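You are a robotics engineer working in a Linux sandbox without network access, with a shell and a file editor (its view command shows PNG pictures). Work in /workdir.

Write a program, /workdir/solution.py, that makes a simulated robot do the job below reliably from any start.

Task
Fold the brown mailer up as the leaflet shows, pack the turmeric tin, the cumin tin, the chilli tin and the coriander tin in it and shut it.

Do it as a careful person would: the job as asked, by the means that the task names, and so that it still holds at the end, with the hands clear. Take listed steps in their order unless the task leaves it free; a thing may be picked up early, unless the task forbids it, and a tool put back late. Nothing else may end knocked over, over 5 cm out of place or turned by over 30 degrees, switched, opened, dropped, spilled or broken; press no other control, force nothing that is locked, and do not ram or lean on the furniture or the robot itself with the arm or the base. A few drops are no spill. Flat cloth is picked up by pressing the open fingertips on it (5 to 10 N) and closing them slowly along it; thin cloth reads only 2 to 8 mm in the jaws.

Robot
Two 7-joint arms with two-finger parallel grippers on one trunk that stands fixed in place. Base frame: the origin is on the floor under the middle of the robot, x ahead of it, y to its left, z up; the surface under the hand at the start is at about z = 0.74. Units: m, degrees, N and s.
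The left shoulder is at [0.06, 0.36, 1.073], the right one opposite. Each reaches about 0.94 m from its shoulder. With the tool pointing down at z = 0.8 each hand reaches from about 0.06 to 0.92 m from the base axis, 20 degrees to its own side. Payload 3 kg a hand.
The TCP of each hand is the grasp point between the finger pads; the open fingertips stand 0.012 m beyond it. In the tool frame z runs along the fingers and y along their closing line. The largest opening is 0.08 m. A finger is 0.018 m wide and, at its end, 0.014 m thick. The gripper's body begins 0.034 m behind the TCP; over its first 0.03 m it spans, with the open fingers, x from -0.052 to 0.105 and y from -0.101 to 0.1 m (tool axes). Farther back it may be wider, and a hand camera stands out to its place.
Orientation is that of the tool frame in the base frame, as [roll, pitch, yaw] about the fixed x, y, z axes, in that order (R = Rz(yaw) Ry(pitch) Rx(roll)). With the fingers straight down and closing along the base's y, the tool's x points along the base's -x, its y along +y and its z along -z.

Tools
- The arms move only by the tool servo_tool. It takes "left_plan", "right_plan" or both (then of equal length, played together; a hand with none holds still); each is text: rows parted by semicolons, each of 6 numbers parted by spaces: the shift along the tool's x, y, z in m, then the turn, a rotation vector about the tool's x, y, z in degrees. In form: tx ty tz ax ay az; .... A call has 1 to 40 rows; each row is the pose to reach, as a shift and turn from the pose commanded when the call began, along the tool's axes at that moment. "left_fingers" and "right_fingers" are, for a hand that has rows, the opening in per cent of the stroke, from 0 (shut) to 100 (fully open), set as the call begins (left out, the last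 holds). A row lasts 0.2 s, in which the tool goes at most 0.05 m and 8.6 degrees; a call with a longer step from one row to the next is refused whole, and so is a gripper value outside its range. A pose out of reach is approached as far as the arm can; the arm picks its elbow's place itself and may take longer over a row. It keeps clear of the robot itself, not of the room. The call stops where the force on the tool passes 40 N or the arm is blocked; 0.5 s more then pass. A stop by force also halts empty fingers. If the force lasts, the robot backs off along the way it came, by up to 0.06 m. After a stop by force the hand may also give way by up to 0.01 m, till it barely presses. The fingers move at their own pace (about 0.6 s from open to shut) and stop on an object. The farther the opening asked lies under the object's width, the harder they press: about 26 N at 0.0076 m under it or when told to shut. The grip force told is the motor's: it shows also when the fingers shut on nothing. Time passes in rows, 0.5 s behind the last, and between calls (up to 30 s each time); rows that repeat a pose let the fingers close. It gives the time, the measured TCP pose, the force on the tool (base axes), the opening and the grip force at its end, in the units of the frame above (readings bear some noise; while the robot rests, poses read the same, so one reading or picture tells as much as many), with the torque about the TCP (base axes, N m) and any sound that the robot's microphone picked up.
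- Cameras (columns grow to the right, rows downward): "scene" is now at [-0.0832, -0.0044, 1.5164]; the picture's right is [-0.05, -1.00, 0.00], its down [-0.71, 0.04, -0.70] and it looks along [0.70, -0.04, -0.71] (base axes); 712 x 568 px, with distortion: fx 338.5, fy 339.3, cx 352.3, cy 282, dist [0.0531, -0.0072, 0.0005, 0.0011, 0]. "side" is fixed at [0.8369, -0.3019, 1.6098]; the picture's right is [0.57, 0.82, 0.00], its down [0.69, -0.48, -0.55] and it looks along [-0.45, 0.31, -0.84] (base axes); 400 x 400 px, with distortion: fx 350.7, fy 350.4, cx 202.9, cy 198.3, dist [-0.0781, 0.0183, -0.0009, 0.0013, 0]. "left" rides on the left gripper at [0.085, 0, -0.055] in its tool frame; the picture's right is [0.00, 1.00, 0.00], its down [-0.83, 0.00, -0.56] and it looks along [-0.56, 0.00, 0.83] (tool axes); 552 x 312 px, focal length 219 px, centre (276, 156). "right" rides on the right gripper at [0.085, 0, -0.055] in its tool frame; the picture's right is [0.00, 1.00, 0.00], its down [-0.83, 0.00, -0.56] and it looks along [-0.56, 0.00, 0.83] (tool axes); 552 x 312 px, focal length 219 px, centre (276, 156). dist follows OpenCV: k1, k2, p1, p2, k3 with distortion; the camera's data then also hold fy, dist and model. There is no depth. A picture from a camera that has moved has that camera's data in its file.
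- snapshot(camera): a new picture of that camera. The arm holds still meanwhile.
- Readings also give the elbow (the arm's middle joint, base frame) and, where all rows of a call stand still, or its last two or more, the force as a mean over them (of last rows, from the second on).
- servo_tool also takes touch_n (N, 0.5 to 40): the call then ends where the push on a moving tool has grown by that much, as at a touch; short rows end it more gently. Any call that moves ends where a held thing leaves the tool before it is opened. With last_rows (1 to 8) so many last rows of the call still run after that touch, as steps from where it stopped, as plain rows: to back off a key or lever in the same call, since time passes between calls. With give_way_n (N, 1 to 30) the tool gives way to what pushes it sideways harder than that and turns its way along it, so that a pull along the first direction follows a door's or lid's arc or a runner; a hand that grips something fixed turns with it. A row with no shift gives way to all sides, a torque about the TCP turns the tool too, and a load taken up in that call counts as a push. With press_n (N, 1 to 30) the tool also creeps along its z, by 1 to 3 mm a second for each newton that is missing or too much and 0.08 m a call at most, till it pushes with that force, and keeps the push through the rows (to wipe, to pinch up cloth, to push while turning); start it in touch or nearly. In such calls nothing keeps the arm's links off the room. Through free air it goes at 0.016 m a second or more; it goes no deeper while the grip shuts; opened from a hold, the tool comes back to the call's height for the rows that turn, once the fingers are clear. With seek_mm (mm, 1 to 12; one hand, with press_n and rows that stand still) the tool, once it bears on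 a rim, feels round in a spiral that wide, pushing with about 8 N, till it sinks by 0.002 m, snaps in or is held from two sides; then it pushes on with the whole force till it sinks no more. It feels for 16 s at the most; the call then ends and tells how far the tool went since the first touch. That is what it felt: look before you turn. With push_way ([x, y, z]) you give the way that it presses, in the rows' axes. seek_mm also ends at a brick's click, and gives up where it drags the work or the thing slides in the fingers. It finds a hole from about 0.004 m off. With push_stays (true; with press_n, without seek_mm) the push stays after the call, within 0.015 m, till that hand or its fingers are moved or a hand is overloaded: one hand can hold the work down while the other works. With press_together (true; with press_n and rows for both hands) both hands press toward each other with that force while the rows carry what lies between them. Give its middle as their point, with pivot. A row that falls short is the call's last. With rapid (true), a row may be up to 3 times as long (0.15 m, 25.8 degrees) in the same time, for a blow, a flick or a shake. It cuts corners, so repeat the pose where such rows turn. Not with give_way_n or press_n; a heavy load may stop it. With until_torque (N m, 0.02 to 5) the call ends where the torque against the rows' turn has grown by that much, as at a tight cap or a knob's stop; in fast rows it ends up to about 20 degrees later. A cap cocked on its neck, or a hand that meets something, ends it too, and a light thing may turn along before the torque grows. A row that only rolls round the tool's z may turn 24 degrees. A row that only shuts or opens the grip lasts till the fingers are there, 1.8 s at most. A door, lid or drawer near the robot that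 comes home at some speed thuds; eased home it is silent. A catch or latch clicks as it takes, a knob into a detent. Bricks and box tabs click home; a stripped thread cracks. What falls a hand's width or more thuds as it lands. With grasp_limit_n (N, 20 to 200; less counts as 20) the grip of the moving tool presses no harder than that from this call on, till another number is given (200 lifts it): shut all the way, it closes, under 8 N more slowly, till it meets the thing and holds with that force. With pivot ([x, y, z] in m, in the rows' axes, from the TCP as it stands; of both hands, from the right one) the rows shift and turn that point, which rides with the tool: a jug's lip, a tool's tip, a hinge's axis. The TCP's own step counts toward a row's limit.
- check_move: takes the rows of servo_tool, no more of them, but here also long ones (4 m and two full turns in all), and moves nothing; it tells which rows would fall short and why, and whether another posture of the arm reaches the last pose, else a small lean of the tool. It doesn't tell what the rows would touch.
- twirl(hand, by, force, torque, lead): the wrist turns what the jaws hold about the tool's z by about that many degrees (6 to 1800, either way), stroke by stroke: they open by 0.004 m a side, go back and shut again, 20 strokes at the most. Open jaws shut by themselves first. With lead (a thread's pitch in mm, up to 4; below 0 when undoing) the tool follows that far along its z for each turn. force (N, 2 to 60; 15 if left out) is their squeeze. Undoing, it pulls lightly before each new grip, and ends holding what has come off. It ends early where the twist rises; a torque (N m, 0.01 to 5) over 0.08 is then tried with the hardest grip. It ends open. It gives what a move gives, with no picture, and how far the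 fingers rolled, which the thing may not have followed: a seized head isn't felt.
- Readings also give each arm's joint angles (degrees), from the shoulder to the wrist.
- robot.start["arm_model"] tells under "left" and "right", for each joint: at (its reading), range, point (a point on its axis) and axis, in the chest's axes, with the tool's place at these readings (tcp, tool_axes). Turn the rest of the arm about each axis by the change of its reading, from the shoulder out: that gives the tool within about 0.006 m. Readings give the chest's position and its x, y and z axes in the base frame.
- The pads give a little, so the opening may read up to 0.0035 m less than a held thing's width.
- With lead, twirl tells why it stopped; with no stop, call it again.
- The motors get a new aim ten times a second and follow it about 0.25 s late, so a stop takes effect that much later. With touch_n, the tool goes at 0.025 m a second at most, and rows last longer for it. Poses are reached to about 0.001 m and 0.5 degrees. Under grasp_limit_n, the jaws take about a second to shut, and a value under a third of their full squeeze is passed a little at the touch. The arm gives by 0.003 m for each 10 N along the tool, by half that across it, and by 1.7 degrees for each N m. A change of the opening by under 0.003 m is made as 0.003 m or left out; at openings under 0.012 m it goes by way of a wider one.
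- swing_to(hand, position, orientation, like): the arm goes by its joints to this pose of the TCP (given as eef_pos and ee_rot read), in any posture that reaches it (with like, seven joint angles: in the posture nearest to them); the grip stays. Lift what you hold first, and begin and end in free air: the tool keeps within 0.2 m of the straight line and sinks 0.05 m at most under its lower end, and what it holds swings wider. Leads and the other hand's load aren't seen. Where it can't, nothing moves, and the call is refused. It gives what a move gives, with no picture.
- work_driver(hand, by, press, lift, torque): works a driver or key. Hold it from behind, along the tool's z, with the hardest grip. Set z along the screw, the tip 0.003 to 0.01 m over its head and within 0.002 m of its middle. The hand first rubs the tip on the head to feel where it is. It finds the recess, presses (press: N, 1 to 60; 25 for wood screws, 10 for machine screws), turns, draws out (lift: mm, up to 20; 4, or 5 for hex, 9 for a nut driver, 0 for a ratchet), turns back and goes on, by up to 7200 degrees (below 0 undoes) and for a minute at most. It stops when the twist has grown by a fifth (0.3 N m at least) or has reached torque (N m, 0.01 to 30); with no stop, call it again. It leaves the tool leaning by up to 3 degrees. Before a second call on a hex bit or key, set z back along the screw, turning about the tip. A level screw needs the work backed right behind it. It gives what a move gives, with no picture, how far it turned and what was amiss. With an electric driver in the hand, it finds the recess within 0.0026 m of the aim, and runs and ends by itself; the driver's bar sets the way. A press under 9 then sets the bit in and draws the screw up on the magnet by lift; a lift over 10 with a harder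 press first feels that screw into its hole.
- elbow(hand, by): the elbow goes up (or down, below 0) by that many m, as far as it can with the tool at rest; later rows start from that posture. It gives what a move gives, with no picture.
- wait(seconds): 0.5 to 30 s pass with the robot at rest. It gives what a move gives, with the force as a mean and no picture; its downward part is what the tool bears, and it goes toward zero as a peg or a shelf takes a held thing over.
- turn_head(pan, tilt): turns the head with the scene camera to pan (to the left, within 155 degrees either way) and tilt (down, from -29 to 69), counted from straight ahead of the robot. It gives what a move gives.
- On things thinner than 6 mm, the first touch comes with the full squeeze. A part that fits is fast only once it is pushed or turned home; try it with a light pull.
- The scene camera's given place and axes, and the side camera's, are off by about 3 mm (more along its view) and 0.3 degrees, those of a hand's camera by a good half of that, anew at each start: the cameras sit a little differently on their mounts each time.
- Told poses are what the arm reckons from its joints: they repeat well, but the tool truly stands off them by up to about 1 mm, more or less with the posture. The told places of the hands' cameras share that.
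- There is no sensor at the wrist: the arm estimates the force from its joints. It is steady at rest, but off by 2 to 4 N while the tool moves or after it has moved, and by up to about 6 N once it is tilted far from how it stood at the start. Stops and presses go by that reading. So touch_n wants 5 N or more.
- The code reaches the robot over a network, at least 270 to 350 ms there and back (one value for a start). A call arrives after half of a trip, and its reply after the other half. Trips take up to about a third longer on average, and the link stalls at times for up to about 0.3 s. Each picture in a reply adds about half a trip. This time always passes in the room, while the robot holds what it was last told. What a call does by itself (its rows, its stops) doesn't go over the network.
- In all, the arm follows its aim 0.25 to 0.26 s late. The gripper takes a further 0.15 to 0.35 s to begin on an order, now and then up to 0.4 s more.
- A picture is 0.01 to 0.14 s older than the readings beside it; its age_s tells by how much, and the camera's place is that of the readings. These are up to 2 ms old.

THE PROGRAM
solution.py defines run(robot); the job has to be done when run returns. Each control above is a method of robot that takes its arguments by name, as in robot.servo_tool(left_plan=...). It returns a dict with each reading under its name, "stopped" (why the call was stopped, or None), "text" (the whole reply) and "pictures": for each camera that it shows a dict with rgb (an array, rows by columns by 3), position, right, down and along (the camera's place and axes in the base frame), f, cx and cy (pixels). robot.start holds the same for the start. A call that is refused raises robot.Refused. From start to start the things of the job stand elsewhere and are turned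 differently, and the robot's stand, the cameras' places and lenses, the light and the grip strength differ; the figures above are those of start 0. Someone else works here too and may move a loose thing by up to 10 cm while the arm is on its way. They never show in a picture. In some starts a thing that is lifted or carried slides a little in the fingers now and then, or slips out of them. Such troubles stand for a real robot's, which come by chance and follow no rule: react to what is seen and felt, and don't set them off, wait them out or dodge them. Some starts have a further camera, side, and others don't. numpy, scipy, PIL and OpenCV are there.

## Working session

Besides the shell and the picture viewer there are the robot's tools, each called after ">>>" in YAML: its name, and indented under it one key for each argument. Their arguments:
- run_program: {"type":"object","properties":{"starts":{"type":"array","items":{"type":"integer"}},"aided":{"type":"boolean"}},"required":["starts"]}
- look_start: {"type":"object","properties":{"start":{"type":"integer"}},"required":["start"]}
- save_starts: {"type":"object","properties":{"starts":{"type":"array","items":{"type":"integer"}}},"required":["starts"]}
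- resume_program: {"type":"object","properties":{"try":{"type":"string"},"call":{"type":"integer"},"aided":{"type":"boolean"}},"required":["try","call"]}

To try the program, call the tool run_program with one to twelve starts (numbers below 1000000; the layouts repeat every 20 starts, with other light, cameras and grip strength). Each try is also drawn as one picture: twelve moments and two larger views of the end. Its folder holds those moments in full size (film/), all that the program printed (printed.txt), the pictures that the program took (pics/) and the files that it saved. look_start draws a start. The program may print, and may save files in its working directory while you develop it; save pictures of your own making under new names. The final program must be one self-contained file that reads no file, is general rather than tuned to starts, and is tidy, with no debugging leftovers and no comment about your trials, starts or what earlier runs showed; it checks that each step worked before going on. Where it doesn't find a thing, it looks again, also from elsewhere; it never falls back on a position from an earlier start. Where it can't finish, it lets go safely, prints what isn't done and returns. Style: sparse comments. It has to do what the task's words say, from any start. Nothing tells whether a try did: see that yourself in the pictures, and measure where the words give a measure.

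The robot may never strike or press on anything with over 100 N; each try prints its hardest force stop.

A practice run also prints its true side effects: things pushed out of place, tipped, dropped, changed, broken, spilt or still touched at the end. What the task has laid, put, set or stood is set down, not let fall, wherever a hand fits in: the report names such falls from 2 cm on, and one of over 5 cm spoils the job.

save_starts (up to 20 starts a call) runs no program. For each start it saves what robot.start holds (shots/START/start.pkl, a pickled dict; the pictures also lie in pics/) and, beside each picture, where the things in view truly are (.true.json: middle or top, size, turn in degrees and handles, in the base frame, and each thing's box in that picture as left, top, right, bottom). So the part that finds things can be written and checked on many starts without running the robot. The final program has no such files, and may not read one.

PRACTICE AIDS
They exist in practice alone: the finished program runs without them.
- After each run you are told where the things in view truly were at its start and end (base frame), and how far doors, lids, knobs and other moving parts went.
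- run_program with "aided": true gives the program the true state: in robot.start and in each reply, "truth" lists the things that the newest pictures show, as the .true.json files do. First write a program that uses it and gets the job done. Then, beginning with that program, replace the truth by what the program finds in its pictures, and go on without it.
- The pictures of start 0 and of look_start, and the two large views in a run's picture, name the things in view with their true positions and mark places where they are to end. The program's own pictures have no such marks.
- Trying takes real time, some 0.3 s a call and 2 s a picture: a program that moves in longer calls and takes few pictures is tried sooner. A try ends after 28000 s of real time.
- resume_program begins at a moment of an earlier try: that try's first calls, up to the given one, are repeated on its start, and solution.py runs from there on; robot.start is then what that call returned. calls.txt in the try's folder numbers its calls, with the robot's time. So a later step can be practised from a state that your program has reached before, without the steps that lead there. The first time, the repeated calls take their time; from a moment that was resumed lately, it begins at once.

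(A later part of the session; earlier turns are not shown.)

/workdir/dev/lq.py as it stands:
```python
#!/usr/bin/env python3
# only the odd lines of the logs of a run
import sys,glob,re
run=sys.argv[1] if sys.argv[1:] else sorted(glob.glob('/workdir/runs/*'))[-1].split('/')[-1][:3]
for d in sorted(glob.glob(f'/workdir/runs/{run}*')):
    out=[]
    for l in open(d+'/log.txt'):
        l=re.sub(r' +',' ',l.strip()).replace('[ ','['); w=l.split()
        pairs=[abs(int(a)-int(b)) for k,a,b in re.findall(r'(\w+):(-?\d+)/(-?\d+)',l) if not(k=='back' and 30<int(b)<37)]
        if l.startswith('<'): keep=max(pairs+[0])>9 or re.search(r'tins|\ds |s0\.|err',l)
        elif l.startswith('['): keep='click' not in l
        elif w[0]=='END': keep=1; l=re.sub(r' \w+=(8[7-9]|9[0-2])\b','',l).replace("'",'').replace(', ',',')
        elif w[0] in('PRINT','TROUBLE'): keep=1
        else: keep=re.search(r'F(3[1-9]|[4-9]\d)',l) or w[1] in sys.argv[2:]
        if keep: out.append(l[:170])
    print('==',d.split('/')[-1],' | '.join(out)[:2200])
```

>>> run_program:
  starts: [20,22,24,25,26,27,29,30,31,12]
  aided: true

```text
start 20: the program ran to its end; ended at 1094 s after 518 calls; force stops 0; side effects: none; picture: runs/076_start20/film.png
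truly, at the start (base frame, m): brown mailer middle [0.42, 0.064, 0.741], turned -97.0 degrees; turmeric tin middle [0.405, 0.341, 0.753], turned -118.0 degrees; brown mailer inside top [0.424, 0.063, 0.743], turned -97.0 degrees; cumin tin middle [0.536, 0.339, 0.753], turned -164.0 degrees; chilli tin middle [0.635, -0.181, 0.753], turned -173.0 degrees; coriander tin middle [0.569, -0.312, 0.753], turned -176.0 degrees; brown mailer right lid wing middle [0.568, -0.058, 0.741], turned to 0.0 degrees (shut 90.0, open 0.0); brown mailer right back ear middle [0.486, -0.059, 0.741], turned to 0.0 degrees (shut 90.0, open 0.0); brown mailer right inner wall middle [0.397, -0.117, 0.741], turned to 0.0 degrees (shut 90.0, open 0.0); brown mailer right wall top middle [0.401, -0.087, 0.741], turned to 0.0 degrees (shut 90.0, open 0.0); brown mailer right outer wall middle [0.405, -0.056, 0.741], turned to -0.0 degrees (shut 90.0, open 0.0); leaflet middle [0.779, 0.008, 0.887], turned -89.0 degrees; brown mailer left inner wall middle [0.443, 0.245, 0.741], turned to 0.0 degrees (shut 90.0, open 0.0); brown mailer left back ear middle [0.514, 0.166, 0.741], turned to 0.0 degrees (shut 90.0, open 0.0); brown mailer left wall top middle [0.439, 0.214, 0.741], turned to 0.0 degrees (shut 90.0, open 0.0); brown mailer left outer wall middle [0.435, 0.184, 0.741], turned to -0.0 degrees (shut 90.0, open 0.0)
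truly, at the end (base frame, m): brown mailer middle [0.506, 0.002, 0.741], turned -89.0 degrees; turmeric tin middle [0.485, 0.032, 0.756], turned -85.0 degrees; brown mailer inside top [0.51, 0.002, 0.743], turned -89.0 degrees; cumin tin middle [0.529, 0.034, 0.756], turned -123.0 degrees; chilli tin middle [0.531, -0.028, 0.756], turned 126.0 degrees; coriander tin middle [0.487, -0.028, 0.756], turned 154.0 degrees; brown mailer left wall top middle [0.504, 0.092, 0.796], turned to 91.5 degrees (shut 90.0, open 0.0); brown mailer right wall top middle [0.507, -0.088, 0.797], turned to 90.2 degrees (shut 90.0, open 0.0); brown mailer left outer wall middle [0.504, 0.096, 0.769], turned to 89.5 degrees (shut 90.0, open 0.0); brown mailer left back ear middle [0.534, 0.093, 0.767], turned to 89.5 degrees (shut 90.0, open 0.0); brown mailer right outer wall middle [0.507, -0.091, 0.769], turned to 89.5 degrees (shut 90.0, open 0.0); brown mailer left inner wall middle [0.504, 0.089, 0.769], turned to 87.7 degrees (shut 90.0, open 0.0); brown mailer left lid wing middle [0.504, 0.084, 0.775], turned to 89.8 degrees (shut 90.0, open 0.0); brown mailer left front ear middle [0.473, 0.092, 0.768], turned to 89.5 degrees (shut 90.0, open 0.0); brown mailer right back ear middle [0.537, -0.087, 0.767], turned to 89.5 degrees (shut 90.0, open 0.0); brown mailer right inner wall middle [0.507, -0.084, 0.769], turned to 89.0 degrees (shut 90.0, open 0.0)
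truly, parts that move: brown mailer right lid wing turns from 90 (shut) to 0 (open) degrees: 0 at the start, -0.1 to 164.3 on the way, 88.8 at the end; brown mailer right back ear turns from 90 (shut) to 0 (open) degrees: 0 at the start, -1.2 to 124.6 on the way, 89.5 at the end; brown mailer right inner wall turns from 90 (shut) to 0 (open) degrees: 0 at the start, 0 to 110.6 on the way, 89 at the end; brown mailer right wall top turns from 90 (shut) to 0 (open) degrees: 0 at the start, 0 to 96 on the way, 90.2 at the end; brown mailer right outer wall turns from 90 (shut) to 0 (open) degrees: -0 at the start, -0 to 90.5 on the way, 89.5 at the end; brown mailer left inner wall turns from 90 (shut) to 0 (open) degrees: 0 at the start, 0 to 102.3 on the way, 87.7 at the end; brown mailer left back ear turns from 90 (shut) to 0 (open) degrees: 0 at the start, -3.6 to 125.9 on the way, 89.5 at the end; brown mailer left wall top turns from 90 (shut) to 0 (open) degrees: 0 at the start, -0.1 to 99 on the way, 91.5 at the end

start 22: the program ran to its end; ended at 1124 s after 526 calls; force stops 0; side effects: none; picture: runs/076_start22/film.png
truly, at the start (base frame, m): brown mailer middle [0.437, -0.029, 0.741], turned -69.0 degrees; turmeric tin middle [0.637, 0.194, 0.753], turned -175.0 degrees; brown mailer inside top [0.441, -0.028, 0.743], turned -69.0 degrees; cumin tin middle [0.678, 0.317, 0.753], turned -153.0 degrees; chilli tin middle [0.443, -0.312, 0.753], turned -141.0 degrees; coriander tin middle [0.567, -0.273, 0.753], turned 99.0 degrees; leaflet middle [0.779, -0.023, 0.887], turned -91.0 degrees; brown mailer right inner wall middle [0.501, -0.2, 0.741], turned to 0.0 degrees (shut 90.0, open 0.0); brown mailer right back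 ear middle [0.552, -0.107, 0.741], turned to 0.0 degrees (shut 90.0, open 0.0); brown mailer right lid wing middle [0.625, -0.068, 0.741], turned to 0.0 degrees (shut 90.0, open 0.0); brown mailer right wall top middle [0.491, -0.171, 0.741], turned to 0.0 degrees (shut 90.0, open 0.0); brown mailer right outer wall middle [0.48, -0.143, 0.741], turned to -0.0 degrees (shut 90.0, open 0.0); leaflet middle [0.932, -0.275, 0.885], turned 90.0 degrees; brown mailer left lid wing middle [0.553, 0.123, 0.741], turned to 0.0 degrees (shut 90.0, open 0.0); brown mailer tuck flap middle [0.66, 0.054, 0.741], turned to -0.0 degrees (shut 90.0, open 0.0); brown mailer right front ear middle [0.402, -0.164, 0.741], turned to -0.0 degrees (shut 90.0, open 0.0)
truly, at the end (base frame, m): brown mailer middle [0.507, 0.003, 0.741], turned -87.0 degrees; turmeric tin middle [0.486, 0.033, 0.756], turned -142.0 degrees; brown mailer inside top [0.511, 0.003, 0.743], turned -87.0 degrees; cumin tin middle [0.53, 0.034, 0.756], turned -121.0 degrees; chilli tin middle [0.489, -0.028, 0.756], turned -168.0 degrees; coriander tin middle [0.534, -0.025, 0.756], turned 59.0 degrees; brown mailer left wall top middle [0.502, 0.093, 0.796], turned to 90.6 degrees (shut 90.0, open 0.0); brown mailer right wall top middle [0.511, -0.087, 0.797], turned to 89.9 degrees (shut 90.0, open 0.0); brown mailer left outer wall middle [0.502, 0.096, 0.769], turned to 89.5 degrees (shut 90.0, open 0.0); brown mailer left back ear middle [0.532, 0.094, 0.767], turned to 89.5 degrees (shut 90.0, open 0.0); brown mailer right outer wall middle [0.511, -0.091, 0.769], turned to 89.5 degrees (shut 90.0, open 0.0); brown mailer left lid wing middle [0.502, 0.085, 0.776], turned to 88.8 degrees (shut 90.0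, open 0.0); brown mailer left inner wall middle [0.502, 0.089, 0.769], turned to 88.7 degrees (shut 90.0, open 0.0); brown mailer left front ear middle [0.472, 0.091, 0.768], turned to 89.5 degrees (shut 90.0, open 0.0); brown mailer right front ear middle [0.48, -0.089, 0.768], turned to 89.5 degrees (shut 90.0, open 0.0); brown mailer right lid wing middle [0.511, -0.08, 0.776], turned to 88.8 degrees (shut 90.0, open 0.0)
truly, parts that move: brown mailer right inner wall turns from 90 (shut) to 0 (open) degrees: 0 at the start, 0 to 109 on the way, 89.3 at the end; brown mailer right back ear turns from 90 (shut) to 0 (open) degrees: 0 at the start, -1.2 to 126 on the way, 89.5 at the end; brown mailer right lid wing turns from 90 (shut) to 0 (open) degrees: 0 at the start, 0 to 163.1 on the way, 88.8 at the end; brown mailer right wall top turns from 90 (shut) to 0 (open) degrees: 0 at the start, 0 to 95.8 on the way, 89.9 at the end; brown mailer right outer wall turns from 90 (shut) to 0 (open) degrees: -0 at the start, -0 to 90.5 on the way, 89.5 at the end; brown mailer left lid wing turns from 90 (shut) to 0 (open) degrees: 0 at the start, 0 to 172 on the way, 88.8 at the end; brown mailer tuck flap turns from 90 (shut) to 0 (open) degrees: -0 at the start, -1.5 to 111.2 on the way, 90 at the end; brown mailer right front ear turns from 90 (shut) to 0 (open) degrees: -0 at the start, -18 to 158.4 on the way, 89.5 at the end

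start 24: the program ran to its end; ended at 1076 s after 516 calls; force stops 0; side effects: none; picture: runs/076_start24/film.png
truly, at the start (base frame, m): brown mailer middle [0.402, 0.088, 0.741], turned -113.0 degrees; turmeric tin middle [0.572, 0.368, 0.753], turned -122.0 degrees; brown mailer inside top [0.406, 0.086, 0.743], turned -113.0 degrees; cumin tin middle [0.619, 0.251, 0.753], turned -28.0 degrees; chilli tin middle [0.557, -0.293, 0.753], turned 26.0 degrees; coriander tin middle [0.582, -0.162, 0.753], turned 177.0 degrees; leaflet middle [0.781, 0.02, 0.887], turned -90.0 degrees; brown mailer right lid wing middle [0.511, -0.07, 0.741], turned to 0.0 degrees (shut 90.0, open 0.0); brown mailer tuck flap middle [0.621, -0.007, 0.741], turned to -0.0 degrees (shut 90.0, open 0.0); brown mailer left inner wall middle [0.475, 0.255, 0.741], turned to 0.0 degrees (shut 90.0, open 0.0); brown mailer lid middle [0.551, 0.023, 0.741], turned to -0.0 degrees (shut 90.0, open 0.0); brown mailer left wall top middle [0.463, 0.227, 0.741], turned to 0.0 degrees (shut 90.0, open 0.0); brown mailer left outer wall middle [0.45, 0.199, 0.741], turned to -0.0 degrees (shut 90.0, open 0.0); brown mailer left back ear middle [0.521, 0.16, 0.741], turned to 0.0 degrees (shut 90.0, open 0.0); brown mailer right back ear middle [0.431, -0.048, 0.741], turned to 0.0 degrees (shut 90.0, open 0.0); brown mailer left lid wing middle [0.592, 0.117, 0.741], turned to 0.0 degrees (shut 90.0, open 0.0)
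truly, at the end (base frame, m): brown mailer middle [0.508, 0.005, 0.741], turned -87.0 degrees; turmeric tin middle [0.487, 0.034, 0.756], turned -89.0 degrees; brown mailer inside top [0.512, 0.005, 0.743], turned -87.0 degrees; cumin tin middle [0.531, 0.038, 0.756], turned 14.0 degrees; chilli tin middle [0.487, -0.026, 0.756], turned -1.0 degrees; coriander tin middle [0.534, -0.021, 0.756], turned 127.0 degrees; brown mailer left wall top middle [0.503, 0.095, 0.796], turned to 90.6 degrees (shut 90.0, open 0.0); brown mailer right wall top middle [0.512, -0.085, 0.797], turned to 89.7 degrees (shut 90.0, open 0.0); brown mailer left outer wall middle [0.503, 0.099, 0.769], turned to 89.5 degrees (shut 90.0, open 0.0); brown mailer left back ear middle [0.533, 0.097, 0.767], turned to 89.5 degrees (shut 90.0, open 0.0); brown mailer left lid wing middle [0.504, 0.088, 0.776], turned to 88.8 degrees (shut 90.0, open 0.0); brown mailer left inner wall middle [0.504, 0.092, 0.769], turned to 88.6 degrees (shut 90.0, open 0.0); brown mailer left front ear middle [0.473, 0.094, 0.768], turned to 89.5 degrees (shut 90.0, open 0.0); brown mailer right outer wall middle [0.512, -0.088, 0.769], turned to 89.5 degrees (shut 90.0, open 0.0); brown mailer right front ear middle [0.481, -0.086, 0.768], turned to 89.5 degrees (shut 90.0, open 0.0); brown mailer right lid wing middle [0.511, -0.077, 0.776], turned to 88.8 degrees (shut 90.0, open 0.0)
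truly, parts that move: brown mailer right lid wing turns from 90 (shut) to 0 (open) degrees: 0 at the start, -0.3 to 165.6 on the way, 88.8 at the end; brown mailer tuck flap turns from 90 (shut) to 0 (open) degrees: -0 at the start, -1.2 to 110 on the way, 90.1 at the end; brown mailer left inner wall turns from 90 (shut) to 0 (open) degrees: 0 at the start, 0 to 104.6 on the way, 88.6 at the end; brown mailer lid turns from 90 (shut) to 0 (open) degrees: -0 at the start, -0.1 to 89.4 on the way, 89.4 at the end; brown mailer left wall top turns from 90 (shut) to 0 (open) degrees: 0 at the start, -0.1 to 99 on the way, 90.6 at the end; brown mailer left outer wall turns from 90 (shut) to 0 (open) degrees: -0 at the start, -0.5 to 90.5 on the way, 89.5 at the end; brown mailer left back ear turns from 90 (shut) to 0 (open) degrees: 0 at the start, -4 to 125.8 on the way, 89.5 at the end; brown mailer right back ear turns from 90 (shut) to 0 (open) degrees: 0 at the start, -1.2 to 126.6 on the way, 89.5 at the end

start 25: the program ran to its end; ended at 1083 s after 516 calls; force stops 0; side effects: none; picture: runs/076_start25/film.png
truly, at the start (base frame, m): brown mailer middle [0.503, -0.003, 0.741], turned -68.0 degrees; turmeric tin middle [0.523, 0.265, 0.753], turned -58.0 degrees; brown mailer inside top [0.507, -0.001, 0.743], turned -68.0 degrees; cumin tin middle [0.729, 0.2, 0.753], turned -92.0 degrees; chilli tin middle [0.509, -0.302, 0.753], turned -46.0 degrees; coriander tin middle [0.701, -0.25, 0.753], turned 69.0 degrees; brown mailer left back ear middle [0.536, 0.132, 0.741], turned to 0.0 degrees (shut 90.0, open 0.0); brown mailer left lid wing middle [0.616, 0.152, 0.741], turned to 0.0 degrees (shut 90.0, open 0.0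); brown mailer left inner wall middle [0.436, 0.166, 0.741], turned to 0.0 degrees (shut 90.0, open 0.0); brown mailer right inner wall middle [0.571, -0.172, 0.741], turned to 0.0 degrees (shut 90.0, open 0.0); brown mailer left wall top middle [0.447, 0.138, 0.741], turned to 0.0 degrees (shut 90.0, open 0.0); brown mailer left outer wall middle [0.459, 0.11, 0.741], turned to -0.0 degrees (shut 90.0, open 0.0); brown mailer right wall top middle [0.56, -0.144, 0.741], turned to 0.0 degrees (shut 90.0, open 0.0); brown mailer right outer wall middle [0.548, -0.115, 0.741], turned to -0.0 degrees (shut 90.0, open 0.0); brown mailer right front ear middle [0.471, -0.138, 0.741], turned to -0.0 degrees (shut 90.0, open 0.0); brown mailer lid middle [0.653, 0.057, 0.741], turned to -0.0 degrees (shut 90.0, open 0.0)
truly, at the end (base frame, m): brown mailer middle [0.507, 0.003, 0.741], turned -87.0 degrees; turmeric tin middle [0.486, 0.033, 0.756], turned -25.0 degrees; brown mailer inside top [0.511, 0.004, 0.743], turned -87.0 degrees; cumin tin middle [0.531, 0.036, 0.756], turned -53.0 degrees; chilli tin middle [0.489, -0.027, 0.756], turned -73.0 degrees; coriander tin middle [0.535, -0.025, 0.756], turned 33.0 degrees; brown mailer left wall top middle [0.503, 0.093, 0.797], turned to 90.4 degrees (shut 90.0, open 0.0); brown mailer right wall top middle [0.512, -0.087, 0.797], turned to 90.3 degrees (shut 90.0, open 0.0); brown mailer left outer wall middle [0.503, 0.097, 0.769], turned to 89.5 degrees (shut 90.0, open 0.0); brown mailer left back ear middle [0.533, 0.095, 0.767], turned to 89.5 degrees (shut 90.0, open 0.0); brown mailer left inner wall middle [0.503, 0.09, 0.769], turned to 88.8 degrees (shut 90.0, open 0.0); brown mailer left lid wing middle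 [0.503, 0.085, 0.776], turned to 91.4 degrees (shut 90.0, open 0.0); brown mailer right outer wall middle [0.512, -0.09, 0.769], turned to 89.5 degrees (shut 90.0, open 0.0); brown mailer left front ear middle [0.472, 0.092, 0.768], turned to 89.5 degrees (shut 90.0, open 0.0); brown mailer right front ear middle [0.481, -0.088, 0.768], turned to 89.5 degrees (shut 90.0, open 0.0); brown mailer right inner wall middle [0.512, -0.083, 0.769], turned to 88.9 degrees (shut 90.0, open 0.0)
truly, parts that move: brown mailer left back ear turns from 90 (shut) to 0 (open) degrees: 0 at the start, -4.2 to 125.1 on the way, 89.5 at the end; brown mailer left lid wing turns from 90 (shut) to 0 (open) degrees: 0 at the start, 0 to 172 on the way, 91.4 at the end; brown mailer left inner wall turns from 90 (shut) to 0 (open) degrees: 0 at the start, 0 to 105.2 on the way, 88.8 at the end; brown mailer right inner wall turns from 90 (shut) to 0 (open) degrees: 0 at the start, 0 to 110 on the way, 88.9 at the end; brown mailer left wall top turns from 90 (shut) to 0 (open) degrees: 0 at the start, -0.1 to 99.3 on the way, 90.4 at the end; brown mailer left outer wall turns from 90 (shut) to 0 (open) degrees: -0 at the start, -0.3 to 90.5 on the way, 89.5 at the end; brown mailer right wall top turns from 90 (shut) to 0 (open) degrees: 0 at the start, 0 to 95.6 on the way, 90.3 at the end; brown mailer right outer wall turns from 90 (shut) to 0 (open) degrees: -0 at the start, -0 to 90.5 on the way, 89.5 at the end

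start 26: the program ran to its end; ended at 1032 s after 507 calls; force stops 1, the hardest at 46 N; side effects: none; picture: runs/076_start26/film.png
truly, at the start (base frame, m): brown mailer middle [0.38, -0.076, 0.741], turned -113.0 degrees; turmeric tin middle [0.514, 0.264, 0.753], turned -75.0 degrees; brown mailer inside top [0.384, -0.078, 0.743], turned -113.0 degrees; cumin tin middle [0.578, 0.197, 0.753], turned -108.0 degrees; chilli tin middle [0.354, -0.324, 0.753], turned -56.0 degrees; coriander tin middle [0.632, -0.281, 0.753], turned -102.0 degrees; leaflet middle [0.731, -0.03, 0.887], turned -90.0 degrees; brown mailer left inner wall middle [0.45, 0.092, 0.741], turned to 0.0 degrees (shut 90.0, open 0.0); brown mailer left back ear middle [0.498, -0.002, 0.741], turned to 0.0 degrees (shut 90.0, open 0.0); brown mailer left wall top middle [0.439, 0.064, 0.741], turned to 0.0 degrees (shut 90.0, open 0.0); brown mailer left lid wing middle [0.569, -0.044, 0.741], turned to 0.0 degrees (shut 90.0, open 0.0); brown mailer left outer wall middle [0.427, 0.035, 0.741], turned to -0.0 degrees (shut 90.0, open 0.0); brown mailer right lid wing middle [0.491, -0.233, 0.741], turned to 0.0 degrees (shut 90.0, open 0.0); brown mailer left front ear middle [0.35, 0.059, 0.741], turned to -0.0 degrees (shut 90.0, open 0.0); brown mailer lid middle [0.53, -0.138, 0.741], turned to -0.0 degrees (shut 90.0, open 0.0); brown mailer back wall middle [0.456, -0.108, 0.741], turned to -0.0 degrees (shut 90.0, open 0.0)
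truly, at the end (base frame, m): brown mailer middle [0.488, 0.002, 0.741], turned -89.0 degrees; turmeric tin middle [0.464, 0.031, 0.756], turned -35.0 degrees; brown mailer inside top [0.492, 0.002, 0.743], turned -89.0 degrees; cumin tin middle [0.51, 0.034, 0.756], turned -54.0 degrees; chilli tin middle [0.468, -0.029, 0.756], turned -88.0 degrees; coriander tin middle [0.513, -0.027, 0.756], turned -123.0 degrees; brown mailer left lid wing middle [0.521, 0.086, 0.85], turned to 83.8 degrees (shut 90.0, open 0.0); brown mailer right lid wing middle [0.525, -0.08, 0.85], turned to 88.2 degrees (shut 90.0, open 0.0); brown mailer left wall top middle [0.486, 0.092, 0.797], turned to 90.4 degrees (shut 90.0, open 0.0); brown mailer right wall top middle [0.49, -0.089, 0.797], turned to 89.0 degrees (shut 90.0, open 0.0); brown mailer left outer wall middle [0.486, 0.095, 0.769], turned to 89.5 degrees (shut 90.0, open 0.0); brown mailer left back ear middle [0.516, 0.092, 0.768], turned to 89.5 degrees (shut 90.0, open 0.0); brown mailer right outer wall middle [0.49, -0.092, 0.769], turned to 89.5 degrees (shut 90.0, open 0.0); brown mailer left inner wall middle [0.486, 0.088, 0.769], turned to 88.8 degrees (shut 90.0, open 0.0); brown mailer right back ear middle [0.52, -0.088, 0.768], turned to 89.5 degrees (shut 90.0, open 0.0); brown mailer right inner wall middle [0.49, -0.085, 0.77], turned to 90.3 degrees (shut 90.0, open 0.0)
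truly, parts that move: brown mailer left inner wall turns from 90 (shut) to 0 (open) degrees: 0 at the start, 0 to 105.5 on the way, 88.8 at the end; brown mailer left back ear turns from 90 (shut) to 0 (open) degrees: 0 at the start, -4.9 to 125.8 on the way, 89.5 at the end; brown mailer left wall top turns from 90 (shut) to 0 (open) degrees: 0 at the start, -0.2 to 98.6 on the way, 90.4 at the end; brown mailer left lid wing turns from 90 (shut) to 0 (open) degrees: 0 at the start, 0 to 172 on the way, 83.8 at the end; brown mailer left outer wall turns from 90 (shut) to 0 (open) degrees: -0 at the start, -0.3 to 90.5 on the way, 89.5 at the end; brown mailer right lid wing turns from 90 (shut) to 0 (open) degrees: 0 at the start, -1 to 165.1 on the way, 88.2 at the end; brown mailer left front ear turns from 90 (shut) to 0 (open) degrees: -0 at the start, -21.7 to 160.8 on the way, 89.5 at the end; brown mailer lid turns from 90 (shut) to 0 (open) degrees: -0 at the start, -5.1 to 14.8 on the way, 0 at the end
Starting again on shutting the lid: stopped in row 8 (left hand): the force on the tool passed its limit at 46 N (the readings are from after the stop); the commanded pose is now the measured one

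start 27: the program ran to its end; ended at 1141 s after 544 calls; force stops 0; side effects: none; picture: runs/076_start27/film.png
truly, at the start (base frame, m): brown mailer middle [0.484, 0.061, 0.741], turned -93.0 degrees; turmeric tin middle [0.588, 0.27, 0.753], turned -65.0 degrees; brown mailer inside top [0.488, 0.061, 0.743], turned -93.0 degrees; cumin tin middle [0.7, 0.245, 0.753], turned -164.0 degrees; chilli tin middle [0.582, -0.232, 0.753], turned -159.0 degrees; coriander tin middle [0.658, -0.208, 0.753], turned 52.0 degrees; brown mailer right inner wall middle [0.474, -0.121, 0.741], turned to 0.0 degrees (shut 90.0, open 0.0); brown mailer right wall top middle [0.476, -0.091, 0.741], turned to 0.0 degrees (shut 90.0, open 0.0); brown mailer right back ear middle [0.558, -0.056, 0.741], turned to 0.0 degrees (shut 90.0, open 0.0); brown mailer left inner wall middle [0.493, 0.243, 0.741], turned to 0.0 degrees (shut 90.0, open 0.0); brown mailer right outer wall middle [0.477, -0.06, 0.741], turned to -0.0 degrees (shut 90.0, open 0.0); brown mailer left wall top middle [0.492, 0.213, 0.741], turned to 0.0 degrees (shut 90.0, open 0.0); brown mailer right lid wing middle [0.64, -0.049, 0.741], turned to 0.0 degrees (shut 90.0, open 0.0); brown mailer left back ear middle [0.57, 0.17, 0.741], turned to 0.0 degrees (shut 90.0, open 0.0); brown mailer left outer wall middle [0.49, 0.182, 0.741], turned to -0.0 degrees (shut 90.0, open 0.0); brown mailer right front ear middle [0.398, -0.048, 0.741], turned to -0.0 degrees (shut 90.0, open 0.0)
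truly, at the end (base frame, m): brown mailer middle [0.508, 0.002, 0.741], turned -88.0 degrees; turmeric tin middle [0.487, 0.032, 0.756], turned -32.0 degrees; brown mailer inside top [0.512, 0.003, 0.743], turned -88.0 degrees; cumin tin middle [0.532, 0.033, 0.756], turned -122.0 degrees; chilli tin middle [0.488, -0.027, 0.756], turned 171.0 degrees; coriander tin middle [0.534, -0.025, 0.756], turned -9.0 degrees; brown mailer left wall top middle [0.505, 0.093, 0.796], turned to 90.7 degrees (shut 90.0, open 0.0); brown mailer right wall top middle [0.511, -0.088, 0.797], turned to 90.2 degrees (shut 90.0, open 0.0); brown mailer left outer wall middle [0.505, 0.096, 0.769], turned to 89.5 degrees (shut 90.0, open 0.0); brown mailer left back ear middle [0.535, 0.093, 0.767], turned to 89.5 degrees (shut 90.0, open 0.0); brown mailer right outer wall middle [0.511, -0.091, 0.769], turned to 89.5 degrees (shut 90.0, open 0.0); brown mailer left inner wall middle [0.505, 0.089, 0.769], turned to 88.6 degrees (shut 90.0, open 0.0); brown mailer left front ear middle [0.474, 0.091, 0.768], turned to 89.5 degrees (shut 90.0, open 0.0); brown mailer left lid wing middle [0.505, 0.08, 0.776], turned to 103.2 degrees (shut 90.0, open 0.0); brown mailer right back ear middle [0.541, -0.087, 0.767], turned to 89.5 degrees (shut 90.0, open 0.0); brown mailer right lid wing middle [0.51, -0.08, 0.776], turned to 88.8 degrees (shut 90.0, open 0.0)
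truly, parts that move: brown mailer right inner wall turns from 90 (shut) to 0 (open) degrees: 0 at the start, 0 to 110.8 on the way, 89.1 at the end; brown mailer right wall top turns from 90 (shut) to 0 (open) degrees: 0 at the start, 0 to 93.3 on the way, 90.2 at the end; brown mailer right back ear turns from 90 (shut) to 0 (open) degrees: 0 at the start, -1.2 to 126.1 on the way, 89.5 at the end; brown mailer left inner wall turns from 90 (shut) to 0 (open) degrees: 0 at the start, 0 to 104.4 on the way, 88.6 at the end; brown mailer right outer wall turns from 90 (shut) to 0 (open) degrees: -0 at the start, -0 to 90.5 on the way, 89.5 at the end; brown mailer left wall top turns from 90 (shut) to 0 (open) degrees: 0 at the start, -0.1 to 98.9 on the way, 90.7 at the end; brown mailer right lid wing turns from 90 (shut) to 0 (open) degrees: 0 at the start, -0.5 to 162.9 on the way, 88.8 at the end; brown mailer left back ear turns from 90 (shut) to 0 (open) degrees: 0 at the start, -3.8 to 125.6 on the way, 89.5 at the end

start 29: the program ran to its end; ended at 1122 s after 534 calls; force stops 0; side effects: none; picture: runs/076_start29/film.png
truly, at the start (base frame, m): brown mailer middle [0.376, -0.033, 0.741], turned -93.0 degrees; turmeric tin middle [0.501, 0.253, 0.753], turned 15.0 degrees; brown mailer inside top [0.38, -0.033, 0.743], turned -93.0 degrees; cumin tin middle [0.441, 0.323, 0.753], turned -22.0 degrees; chilli tin middle [0.611, -0.28, 0.753], turned 93.0 degrees; coriander tin middle [0.36, -0.298, 0.753], turned 11.0 degrees; brown mailer left inner wall middle [0.387, 0.149, 0.741], turned to 0.0 degrees (shut 90.0, open 0.0); brown mailer left back ear middle [0.463, 0.076, 0.741], turned to 0.0 degrees (shut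 90.0, open 0.0); brown mailer left wall top middle [0.385, 0.119, 0.741], turned to 0.0 degrees (shut 90.0, open 0.0); brown mailer left outer wall middle [0.383, 0.088, 0.741], turned to -0.0 degrees (shut 90.0, open 0.0); brown mailer left lid wing middle [0.544, 0.06, 0.741], turned to 0.0 degrees (shut 90.0, open 0.0); brown mailer left front ear middle [0.303, 0.086, 0.741], turned to -0.0 degrees (shut 90.0, open 0.0); leaflet middle [0.724, -0.015, 0.887], turned -89.0 degrees; brown mailer right lid wing middle [0.532, -0.144, 0.741], turned to 0.0 degrees (shut 90.0, open 0.0); brown mailer back wall middle [0.458, -0.037, 0.741], turned to -0.0 degrees (shut 90.0, open 0.0); brown mailer lid middle [0.537, -0.042, 0.741], turned to -0.0 degrees (shut 90.0, open 0.0)
truly, at the end (base frame, m): brown mailer middle [0.478, 0.0, 0.741], turned -87.0 degrees; turmeric tin middle [0.501, 0.031, 0.756], turned 59.0 degrees; brown mailer inside top [0.482, 0.001, 0.743], turned -87.0 degrees; cumin tin middle [0.456, 0.029, 0.756], turned 10.0 degrees; chilli tin middle [0.505, -0.027, 0.756], turned 59.0 degrees; coriander tin middle [0.46, -0.03, 0.756], turned -52.0 degrees; brown mailer left wall top middle [0.474, 0.091, 0.796], turned to 90.5 degrees (shut 90.0, open 0.0); brown mailer right wall top middle [0.482, -0.09, 0.797], turned to 89.8 degrees (shut 90.0, open 0.0); brown mailer left back ear middle [0.503, 0.092, 0.767], turned to 89.5 degrees (shut 90.0, open 0.0); brown mailer right outer wall middle [0.482, -0.093, 0.769], turned to 89.5 degrees (shut 90.0, open 0.0); brown mailer left outer wall middle [0.473, 0.094, 0.769], turned to 89.5 degrees (shut 90.0, open 0.0); brown mailer right back ear middle [0.512, -0.088, 0.767], turned to 89.5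 degrees (shut 90.0, open 0.0); brown mailer left inner wall middle [0.474, 0.087, 0.769], turned to 88.7 degrees (shut 90.0, open 0.0); brown mailer right lid wing middle [0.481, -0.082, 0.776], turned to 88.8 degrees (shut 90.0, open 0.0); brown mailer right inner wall middle [0.482, -0.086, 0.77], turned to 89.4 degrees (shut 90.0, open 0.0); brown mailer right front ear middle [0.451, -0.091, 0.768], turned to 89.5 degrees (shut 90.0, open 0.0)
truly, parts that move: brown mailer left inner wall turns from 90 (shut) to 0 (open) degrees: 0 at the start, 0 to 105.6 on the way, 88.7 at the end; brown mailer left back ear turns from 90 (shut) to 0 (open) degrees: 0 at the start, -5 to 126.6 on the way, 89.5 at the end; brown mailer left wall top turns from 90 (shut) to 0 (open) degrees: 0 at the start, -0.1 to 98.3 on the way, 90.5 at the end; brown mailer left outer wall turns from 90 (shut) to 0 (open) degrees: -0 at the start, -0.1 to 90.5 on the way, 89.5 at the end; brown mailer left lid wing turns from 90 (shut) to 0 (open) degrees: 0 at the start, 0 to 172 on the way, 103.2 at the end; brown mailer left front ear turns from 90 (shut) to 0 (open) degrees: -0 at the start, -20.1 to 160.3 on the way, 89.5 at the end; brown mailer right lid wing turns from 90 (shut) to 0 (open) degrees: 0 at the start, -0.9 to 163.5 on the way, 88.8 at the end; brown mailer back wall turns from 90 (shut) to 0 (open) degrees: -0 at the start, -0 to 91.4 on the way, 91.3 at the end

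start 30: the program ran to its end; ended at 1131 s after 536 calls; force stops 0; side effects: none; picture: runs/076_start30/film.png
truly, at the start (base frame, m): brown mailer middle [0.447, -0.077, 0.741], turned -100.0 degrees; turmeric tin middle [0.622, 0.213, 0.753], turned 113.0 degrees; brown mailer inside top [0.451, -0.078, 0.743], turned -100.0 degrees; cumin tin middle [0.631, 0.131, 0.753], turned -14.0 degrees; chilli tin middle [0.653, -0.271, 0.753], turned -137.0 degrees; coriander tin middle [0.449, -0.352, 0.753], turned 64.0 degrees; brown mailer right lid wing middle [0.59, -0.205, 0.741], turned to 0.0 degrees (shut 90.0, open 0.0); brown mailer right back ear middle [0.507, -0.203, 0.741], turned to 0.0 degrees (shut 90.0, open 0.0); brown mailer right inner wall middle [0.416, -0.257, 0.741], turned to 0.0 degrees (shut 90.0, open 0.0); brown mailer right wall top middle [0.421, -0.227, 0.741], turned to 0.0 degrees (shut 90.0, open 0.0); brown mailer right outer wall middle [0.427, -0.196, 0.741], turned to -0.0 degrees (shut 90.0, open 0.0); leaflet middle [0.781, -0.044, 0.887], turned -89.0 degrees; brown mailer left inner wall middle [0.478, 0.102, 0.741], turned to 0.0 degrees (shut 90.0, open 0.0); brown mailer left back ear middle [0.545, 0.021, 0.741], turned to 0.0 degrees (shut 90.0, open 0.0); brown mailer left wall top middle [0.473, 0.072, 0.741], turned to 0.0 degrees (shut 90.0, open 0.0); brown mailer lid middle [0.606, -0.105, 0.741], turned to -0.0 degrees (shut 90.0, open 0.0)
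truly, at the end (base frame, m): brown mailer middle [0.504, 0.003, 0.741], turned -87.0 degrees; turmeric tin middle [0.481, 0.03, 0.756], turned 147.0 degrees; brown mailer inside top [0.508, 0.003, 0.743], turned -87.0 degrees; cumin tin middle [0.527, 0.032, 0.756], turned 37.0 degrees; chilli tin middle [0.531, -0.024, 0.756], turned 177.0 degrees; coriander tin middle [0.486, -0.029, 0.756], turned 38.0 degrees; brown mailer left wall top middle [0.499, 0.093, 0.797], turned to 90.5 degrees (shut 90.0, open 0.0); brown mailer right wall top middle [0.509, -0.088, 0.797], turned to 89.7 degrees (shut 90.0, open 0.0); brown mailer left outer wall middle [0.499, 0.096, 0.769], turned to 89.5 degrees (shut 90.0, open 0.0); brown mailer left back ear middle [0.529, 0.094, 0.767], turned to 89.5 degrees (shut 90.0, open 0.0); brown mailer right outer wall middle [0.509, -0.091, 0.769], turned to 89.5 degrees (shut 90.0, open 0.0); brown mailer left lid wing middle [0.499, 0.085, 0.776], turned to 89.1 degrees (shut 90.0, open 0.0); brown mailer left inner wall middle [0.499, 0.089, 0.769], turned to 88.8 degrees (shut 90.0, open 0.0); brown mailer left front ear middle [0.468, 0.091, 0.768], turned to 89.5 degrees (shut 90.0, open 0.0); brown mailer right lid wing middle [0.509, -0.08, 0.776], turned to 88.8 degrees (shut 90.0, open 0.0); brown mailer right front ear middle [0.479, -0.089, 0.768], turned to 89.5 degrees (shut 90.0, open 0.0)
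truly, parts that move: brown mailer right lid wing turns from 90 (shut) to 0 (open) degrees: 0 at the start, -0.8 to 165.3 on the way, 88.8 at the end; brown mailer right back ear turns from 90 (shut) to 0 (open) degrees: 0 at the start, -1.3 to 125.5 on the way, 89.5 at the end; brown mailer right inner wall turns from 90 (shut) to 0 (open) degrees: 0 at the start, 0 to 110.8 on the way, 89.6 at the end; brown mailer right wall top turns from 90 (shut) to 0 (open) degrees: 0 at the start, 0 to 93 on the way, 89.7 at the end; brown mailer right outer wall turns from 90 (shut) to 0 (open) degrees: -0 at the start, -0 to 90.5 on the way, 89.5 at the end; brown mailer left inner wall turns from 90 (shut) to 0 (open) degrees: 0 at the start, 0 to 105.8 on the way, 88.8 at the end; brown mailer left back ear turns from 90 (shut) to 0 (open) degrees: 0 at the start, -5.1 to 126.8 on the way, 89.5 at the end; brown mailer left wall top turns from 90 (shut) to 0 (open) degrees: 0 at the start, -0.1 to 98.8 on the way, 90.5 at the end

start 31: the program ran to its end; ended at 1043 s after 500 calls; force stops 0; side effects: none; picture: runs/076_start31/film.png
truly, at the start (base frame, m): brown mailer middle [0.473, -0.011, 0.741], turned -60.0 degrees; turmeric tin middle [0.737, 0.305, 0.753], turned -41.0 degrees; brown mailer inside top [0.477, -0.009, 0.743], turned -60.0 degrees; cumin tin middle [0.549, 0.295, 0.753], turned 20.0 degrees; chilli tin middle [0.649, -0.249, 0.753], turned -123.0 degrees; coriander tin middle [0.805, -0.264, 0.753], turned 152.0 degrees; brown mailer right inner wall middle [0.565, -0.168, 0.741], turned to 0.0 degrees (shut 90.0, open 0.0); brown mailer left back ear middle [0.485, 0.127, 0.741], turned to 0.0 degrees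 (shut 90.0, open 0.0); brown mailer right wall top middle [0.55, -0.142, 0.741], turned to 0.0 degrees (shut 90.0, open 0.0); brown mailer left lid wing middle [0.561, 0.159, 0.741], turned to 0.0 degrees (shut 90.0, open 0.0); brown mailer left inner wall middle [0.381, 0.146, 0.741], turned to 0.0 degrees (shut 90.0, open 0.0); brown mailer left wall top middle [0.396, 0.12, 0.741], turned to 0.0 degrees (shut 90.0, open 0.0); brown mailer right outer wall middle [0.534, -0.115, 0.741], turned to -0.0 degrees (shut 90.0, open 0.0); brown mailer left outer wall middle [0.412, 0.093, 0.741], turned to -0.0 degrees (shut 90.0, open 0.0); brown mailer right back ear middle [0.6, -0.068, 0.741], turned to 0.0 degrees (shut 90.0, open 0.0); brown mailer right front ear middle [0.462, -0.15, 0.741], turned to -0.0 degrees (shut 90.0, open 0.0)
truly, at the end (base frame, m): brown mailer middle [0.507, 0.003, 0.741], turned -88.0 degrees; turmeric tin middle [0.532, 0.035, 0.756], turned -30.0 degrees; brown mailer inside top [0.511, 0.003, 0.743], turned -88.0 degrees; cumin tin middle [0.487, 0.032, 0.756], turned 52.0 degrees; coriander tin middle [0.535, -0.026, 0.756], turned 103.0 degrees; brown mailer left wall top middle [0.505, 0.093, 0.797], turned to 90.3 degrees (shut 90.0, open 0.0); brown mailer right wall top middle [0.51, -0.087, 0.797], turned to 89.7 degrees (shut 90.0, open 0.0); brown mailer left outer wall middle [0.504, 0.097, 0.769], turned to 89.5 degrees (shut 90.0, open 0.0); brown mailer left back ear middle [0.534, 0.094, 0.767], turned to 89.5 degrees (shut 90.0, open 0.0); brown mailer left inner wall middle [0.505, 0.089, 0.769], turned to 89.0 degrees (shut 90.0, open 0.0); brown mailer left lid wing middle [0.505, 0.085, 0.775], turned to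 90.3 degrees (shut 90.0, open 0.0); brown mailer right outer wall middle [0.51, -0.09, 0.769], turned to 89.5 degrees (shut 90.0, open 0.0); brown mailer left front ear middle [0.474, 0.092, 0.768], turned to 89.5 degrees (shut 90.0, open 0.0); brown mailer right inner wall middle [0.51, -0.083, 0.77], turned to 89.5 degrees (shut 90.0, open 0.0); brown mailer right lid wing middle [0.51, -0.079, 0.775], turned to 88.8 degrees (shut 90.0, open 0.0); brown mailer right front ear middle [0.479, -0.088, 0.768], turned to 89.5 degrees (shut 90.0, open 0.0)
truly, parts that move: brown mailer right inner wall turns from 90 (shut) to 0 (open) degrees: 0 at the start, 0 to 110 on the way, 89.5 at the end; brown mailer left back ear turns from 90 (shut) to 0 (open) degrees: 0 at the start, -3.8 to 126.2 on the way, 89.5 at the end; brown mailer right wall top turns from 90 (shut) to 0 (open) degrees: 0 at the start, 0 to 91.9 on the way, 89.7 at the end; brown mailer left lid wing turns from 90 (shut) to 0 (open) degrees: 0 at the start, 0 to 172 on the way, 90.3 at the end; brown mailer left inner wall turns from 90 (shut) to 0 (open) degrees: 0 at the start, 0 to 108.7 on the way, 89 at the end; brown mailer left wall top turns from 90 (shut) to 0 (open) degrees: 0 at the start, -0.1 to 98.8 on the way, 90.3 at the end; brown mailer right outer wall turns from 90 (shut) to 0 (open) degrees: -0 at the start, -0 to 90.5 on the way, 89.5 at the end; brown mailer left outer wall turns from 90 (shut) to 0 (open) degrees: -0 at the start, -0 to 90.5 on the way, 89.5 at the end

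start 12: the program ran to its end; ended at 1063 s after 507 calls; force stops 0; side effects: none; picture: runs/076_start12/film.png
truly, at the start (base frame, m): brown mailer middle [0.498, -0.035, 0.741], turned -61.0 degrees; turmeric tin middle [0.598, 0.22, 0.753], turned -164.0 degrees; brown mailer inside top [0.501, -0.033, 0.743], turned -61.0 degrees; cumin tin middle [0.841, 0.101, 0.753], turned 56.0 degrees; chilli tin middle [0.662, -0.299, 0.753], turned 16.0 degrees; coriander tin middle [0.601, -0.416, 0.753], turned -143.0 degrees; brown mailer right inner wall middle [0.587, -0.193, 0.741], turned to 0.0 degrees (shut 90.0, open 0.0); brown mailer right wall top middle [0.572, -0.167, 0.741], turned to 0.0 degrees (shut 90.0, open 0.0); brown mailer left lid wing middle [0.589, 0.134, 0.741], turned to 0.0 degrees (shut 90.0, open 0.0); brown mailer right front ear middle [0.484, -0.173, 0.741], turned to -0.0 degrees (shut 90.0, open 0.0); brown mailer right outer wall middle [0.557, -0.14, 0.741], turned to -0.0 degrees (shut 90.0, open 0.0); brown mailer left back ear middle [0.511, 0.104, 0.741], turned to 0.0 degrees (shut 90.0, open 0.0); leaflet middle [0.821, -0.172, 0.887], turned -91.0 degrees; brown mailer right back ear middle [0.623, -0.094, 0.741], turned to 0.0 degrees (shut 90.0, open 0.0); brown mailer lid middle [0.638, 0.045, 0.741], turned to -0.0 degrees (shut 90.0, open 0.0); brown mailer tuck flap middle [0.704, 0.082, 0.741], turned to -0.0 degrees (shut 90.0, open 0.0)
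truly, at the end (base frame, m): brown mailer middle [0.494, 0.006, 0.741], turned -80.0 degrees; turmeric tin middle [0.471, 0.033, 0.756], turned -122.0 degrees; brown mailer inside top [0.498, 0.007, 0.743], turned -80.0 degrees; cumin tin middle [0.515, 0.041, 0.756], turned 134.0 degrees; chilli tin middle [0.525, -0.019, 0.756], turned 13.0 degrees; coriander tin middle [0.481, -0.026, 0.756], turned -163.0 degrees; brown mailer left wall top middle [0.479, 0.095, 0.796], turned to 90.5 degrees (shut 90.0, open 0.0); brown mailer right wall top middle [0.509, -0.083, 0.797], turned to 90.2 degrees (shut 90.0, open 0.0); brown mailer left back ear middle [0.509, 0.1, 0.767], turned to 89.5 degrees (shut 90.0, open 0.0); brown mailer left outer wall middle [0.479, 0.098, 0.769], turned to 89.5 degrees (shut 90.0, open 0.0); brown mailer left inner wall middle [0.48, 0.091, 0.769], turned to 88.7 degrees (shut 90.0, open 0.0); brown mailer left lid wing middle [0.481, 0.087, 0.776], turned to 90.6 degrees (shut 90.0, open 0.0); brown mailer right outer wall middle [0.51, -0.086, 0.769], turned to 89.5 degrees (shut 90.0, open 0.0); brown mailer right front ear middle [0.479, -0.088, 0.768], turned to 89.5 degrees (shut 90.0, open 0.0); brown mailer right inner wall middle [0.509, -0.079, 0.769], turned to 89.1 degrees (shut 90.0, open 0.0); brown mailer right lid wing middle [0.508, -0.075, 0.776], turned to 88.8 degrees (shut 90.0, open 0.0)
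truly, parts that move: brown mailer right inner wall turns from 90 (shut) to 0 (open) degrees: 0 at the start, 0 to 109.7 on the way, 89.1 at the end; brown mailer right wall top turns from 90 (shut) to 0 (open) degrees: 0 at the start, 0 to 94.8 on the way, 90.2 at the end; brown mailer left lid wing turns from 90 (shut) to 0 (open) degrees: 0 at the start, 0 to 172 on the way, 90.6 at the end; brown mailer right front ear turns from 90 (shut) to 0 (open) degrees: -0 at the start, -14.6 to 159.5 on the way, 89.5 at the end; brown mailer right outer wall turns from 90 (shut) to 0 (open) degrees: -0 at the start, -0 to 90.5 on the way, 89.5 at the end; brown mailer left back ear turns from 90 (shut) to 0 (open) degrees: 0 at the start, -3.6 to 125.5 on the way, 89.5 at the end; brown mailer right back ear turns from 90 (shut) to 0 (open) degrees: 0 at the start, -1.2 to 126.5 on the way, 89.5 at the end; brown mailer lid turns from 90 (shut) to 0 (open) degrees: -0 at the start, -0.5 to 89.9 on the way, 89.9 at the end
```

```bash
cd /workdir; python3 dev/lq.py 076 | cut -c1-1300
```

```text
== 076_start12 <55 tins 4 {'cor': 4} > | [63] park+9 l F[-2 1 0] w38.2 stopped in row 3 (left hand): the force on the tool changed by as much as was asked; the commanded pose now li | <69 tins 4 {'cor': 4} > | <349 tins 4 {'cor': 4} > | [361] pack+16 l F[-1 1 2] w38.7 stopped in row 14 (left hand): the force on the tool changed by as much as was asked; the commanded pose now l | <373 tins 4 {'cor': 4} > | <396 tins 4 {'cor': 4} > | <415 tins 4 {'cor': 4} > | END [494.3 6. 9.6] {tur: [-19,31,16],cum: [26,31,16],chi: [26,-30,16],cor: [-18,-29,16]}
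== 076_start20 <22 tins 4 {'chi': 5} > | <25 tins 4 {'chi': 5} > | <177 err[-0.5 -1.5 -0.1] > | <322 err[0.4 -2.4 0.3] > | END [505.7 2. 0.9] {tur: [-20,30,16],cum: [24,32,16],chi: [25,-30,16],cor: [-19,-30,16]}
== 076_start22 <372 tins 4 {'cor': 4} > | <380 tins 4 {'cor': 5} > | <394 tins 4 {'cor': 4} > | <417 tins 4 {'cor': 4} > | <436 tins 4 {'cor': 4} > | END [506.7 2.7 2.8] {tur: [-19,31,16],cum: [25,30,16],chi: [-19,-30,16],cor: [26,-29,16]}
== 076_start24 <317 err[0.3 -2.3 -0.2] > | <406 tins 4 {'cor': 5} > | <426 tins 4 {'cor': 4} > | END [507.7 5. 2.8] {tur: [-19,30,16],cum: [25,32,16],chi: [-22,-30,16],cor: [25,-27,16]}
== 076_start25 <320 err[0.5 -2.3 0.2] > | <407 tins 4 {'cor': 6} > | <426 tins 4 {'cor': 5} > | <445 tins 4 {'cor': 6} > | END [507.3 3.3 2.8] {tur: [-20,31,16],cum: [25,31,16],chi: [-20,-29,16],cor: [26,-30,16]}
== 076_start26 <227 lfe:87/86 err[1.7 -0.2 0.1] > | [383] pack+16 l F[0 0 1] w38.0 stopped in row 13 (left hand): the force on the tool changed by as much as was asked; the commanded pose now l | [492] shut_lid+15 l F[2 1 6] w44.0 lid=-5 tuck=69 stopped in row 8 (left hand): the force on the tool passed its limit at 46 N (the readings are from after the | PRINT 492 Starting again on shutting the lid: stopped in row 8 (left hand): the force on the tool passed its limit at 46 N (the readings are from after the stop); the com | <504 lid:89/0 tuck:122/56 llw:93/84 rlw:93/88 > | END [488. 1.7 1.2] lid=0 tuck=56 llw=84 {tur: [-23,30,16],cum: [23,32,16],chi: [-21,-30,16],cor: [24,-29,16]}
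== 076_start27 <22 tins 4 {'cor': 7} > | <25 tins 4 {'cor': 7} > | <40 tins 4 {'cor': 7} > | <325 err[0.7 -2.5 -0.1] > | <440 tins 4 {'cor': 5} > | <459 tins 4 {'cor': 5} > | [471] pack+16 r F[-3 0 1] w38.4 stopped in row 14 (right hand): the force on the tool changed by as much as was asked; the commanded pose now | <480 tins 4 {'cor': 4} > | <523 tuck:53/56 llw:87/103 > | <541 lid:89/90 llw:87/103 rlw:81/89 > | END [508. 2.3 1.8] llw=103 {tur: [-20,30,16],cum: [25,30,16],chi: [-21,-29,16],cor: [25,-28,16]}
== 076_start29 [384] pack+16 l F[0 0 0] w38.1 stopped in row 13 (left hand): the force on the tool changed by as much as was asked; the commanded pose now l | [408] pack+15 r F[0 2 0] w27.5 stopped in row 4 (right hand): the held thing left the tool; the commanded pose is now the measured one | [409] pack+25 r F[-2 1 0] w0.0 stopped in row 31 (right hand): the force on the tool changed by as much as was asked; the commanded pose now | <475 err[-0.2 1.5 0. ] > | <514 tuck:58/56 llw:87/104 > | END [477.7 0.3 2.8] llw=103 {tur: [25,30,16],cum: [-20,30,16],chi: [26,-29,16],cor: [-19,-29,16]}
== 076_start30 END [504. 2.7 3.1] {tur: [-22,29,16],cum: [25,28,16],chi: [26,-28,16],cor: [-20,-31,16]}
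== 076_start31 [34] park+9 r F[-1 1 -1] w38.2 stopped in row 4 (right hand): the force on the tool changed by as much as was asked; the commanded pose now l | <410 tins 4 {'cor': 4} > | END [507. 3. 1.8] {tur: [26,31,16],cum: [-19,30,16],chi: [-19,-29,16],cor: [27,-30,16]}
```

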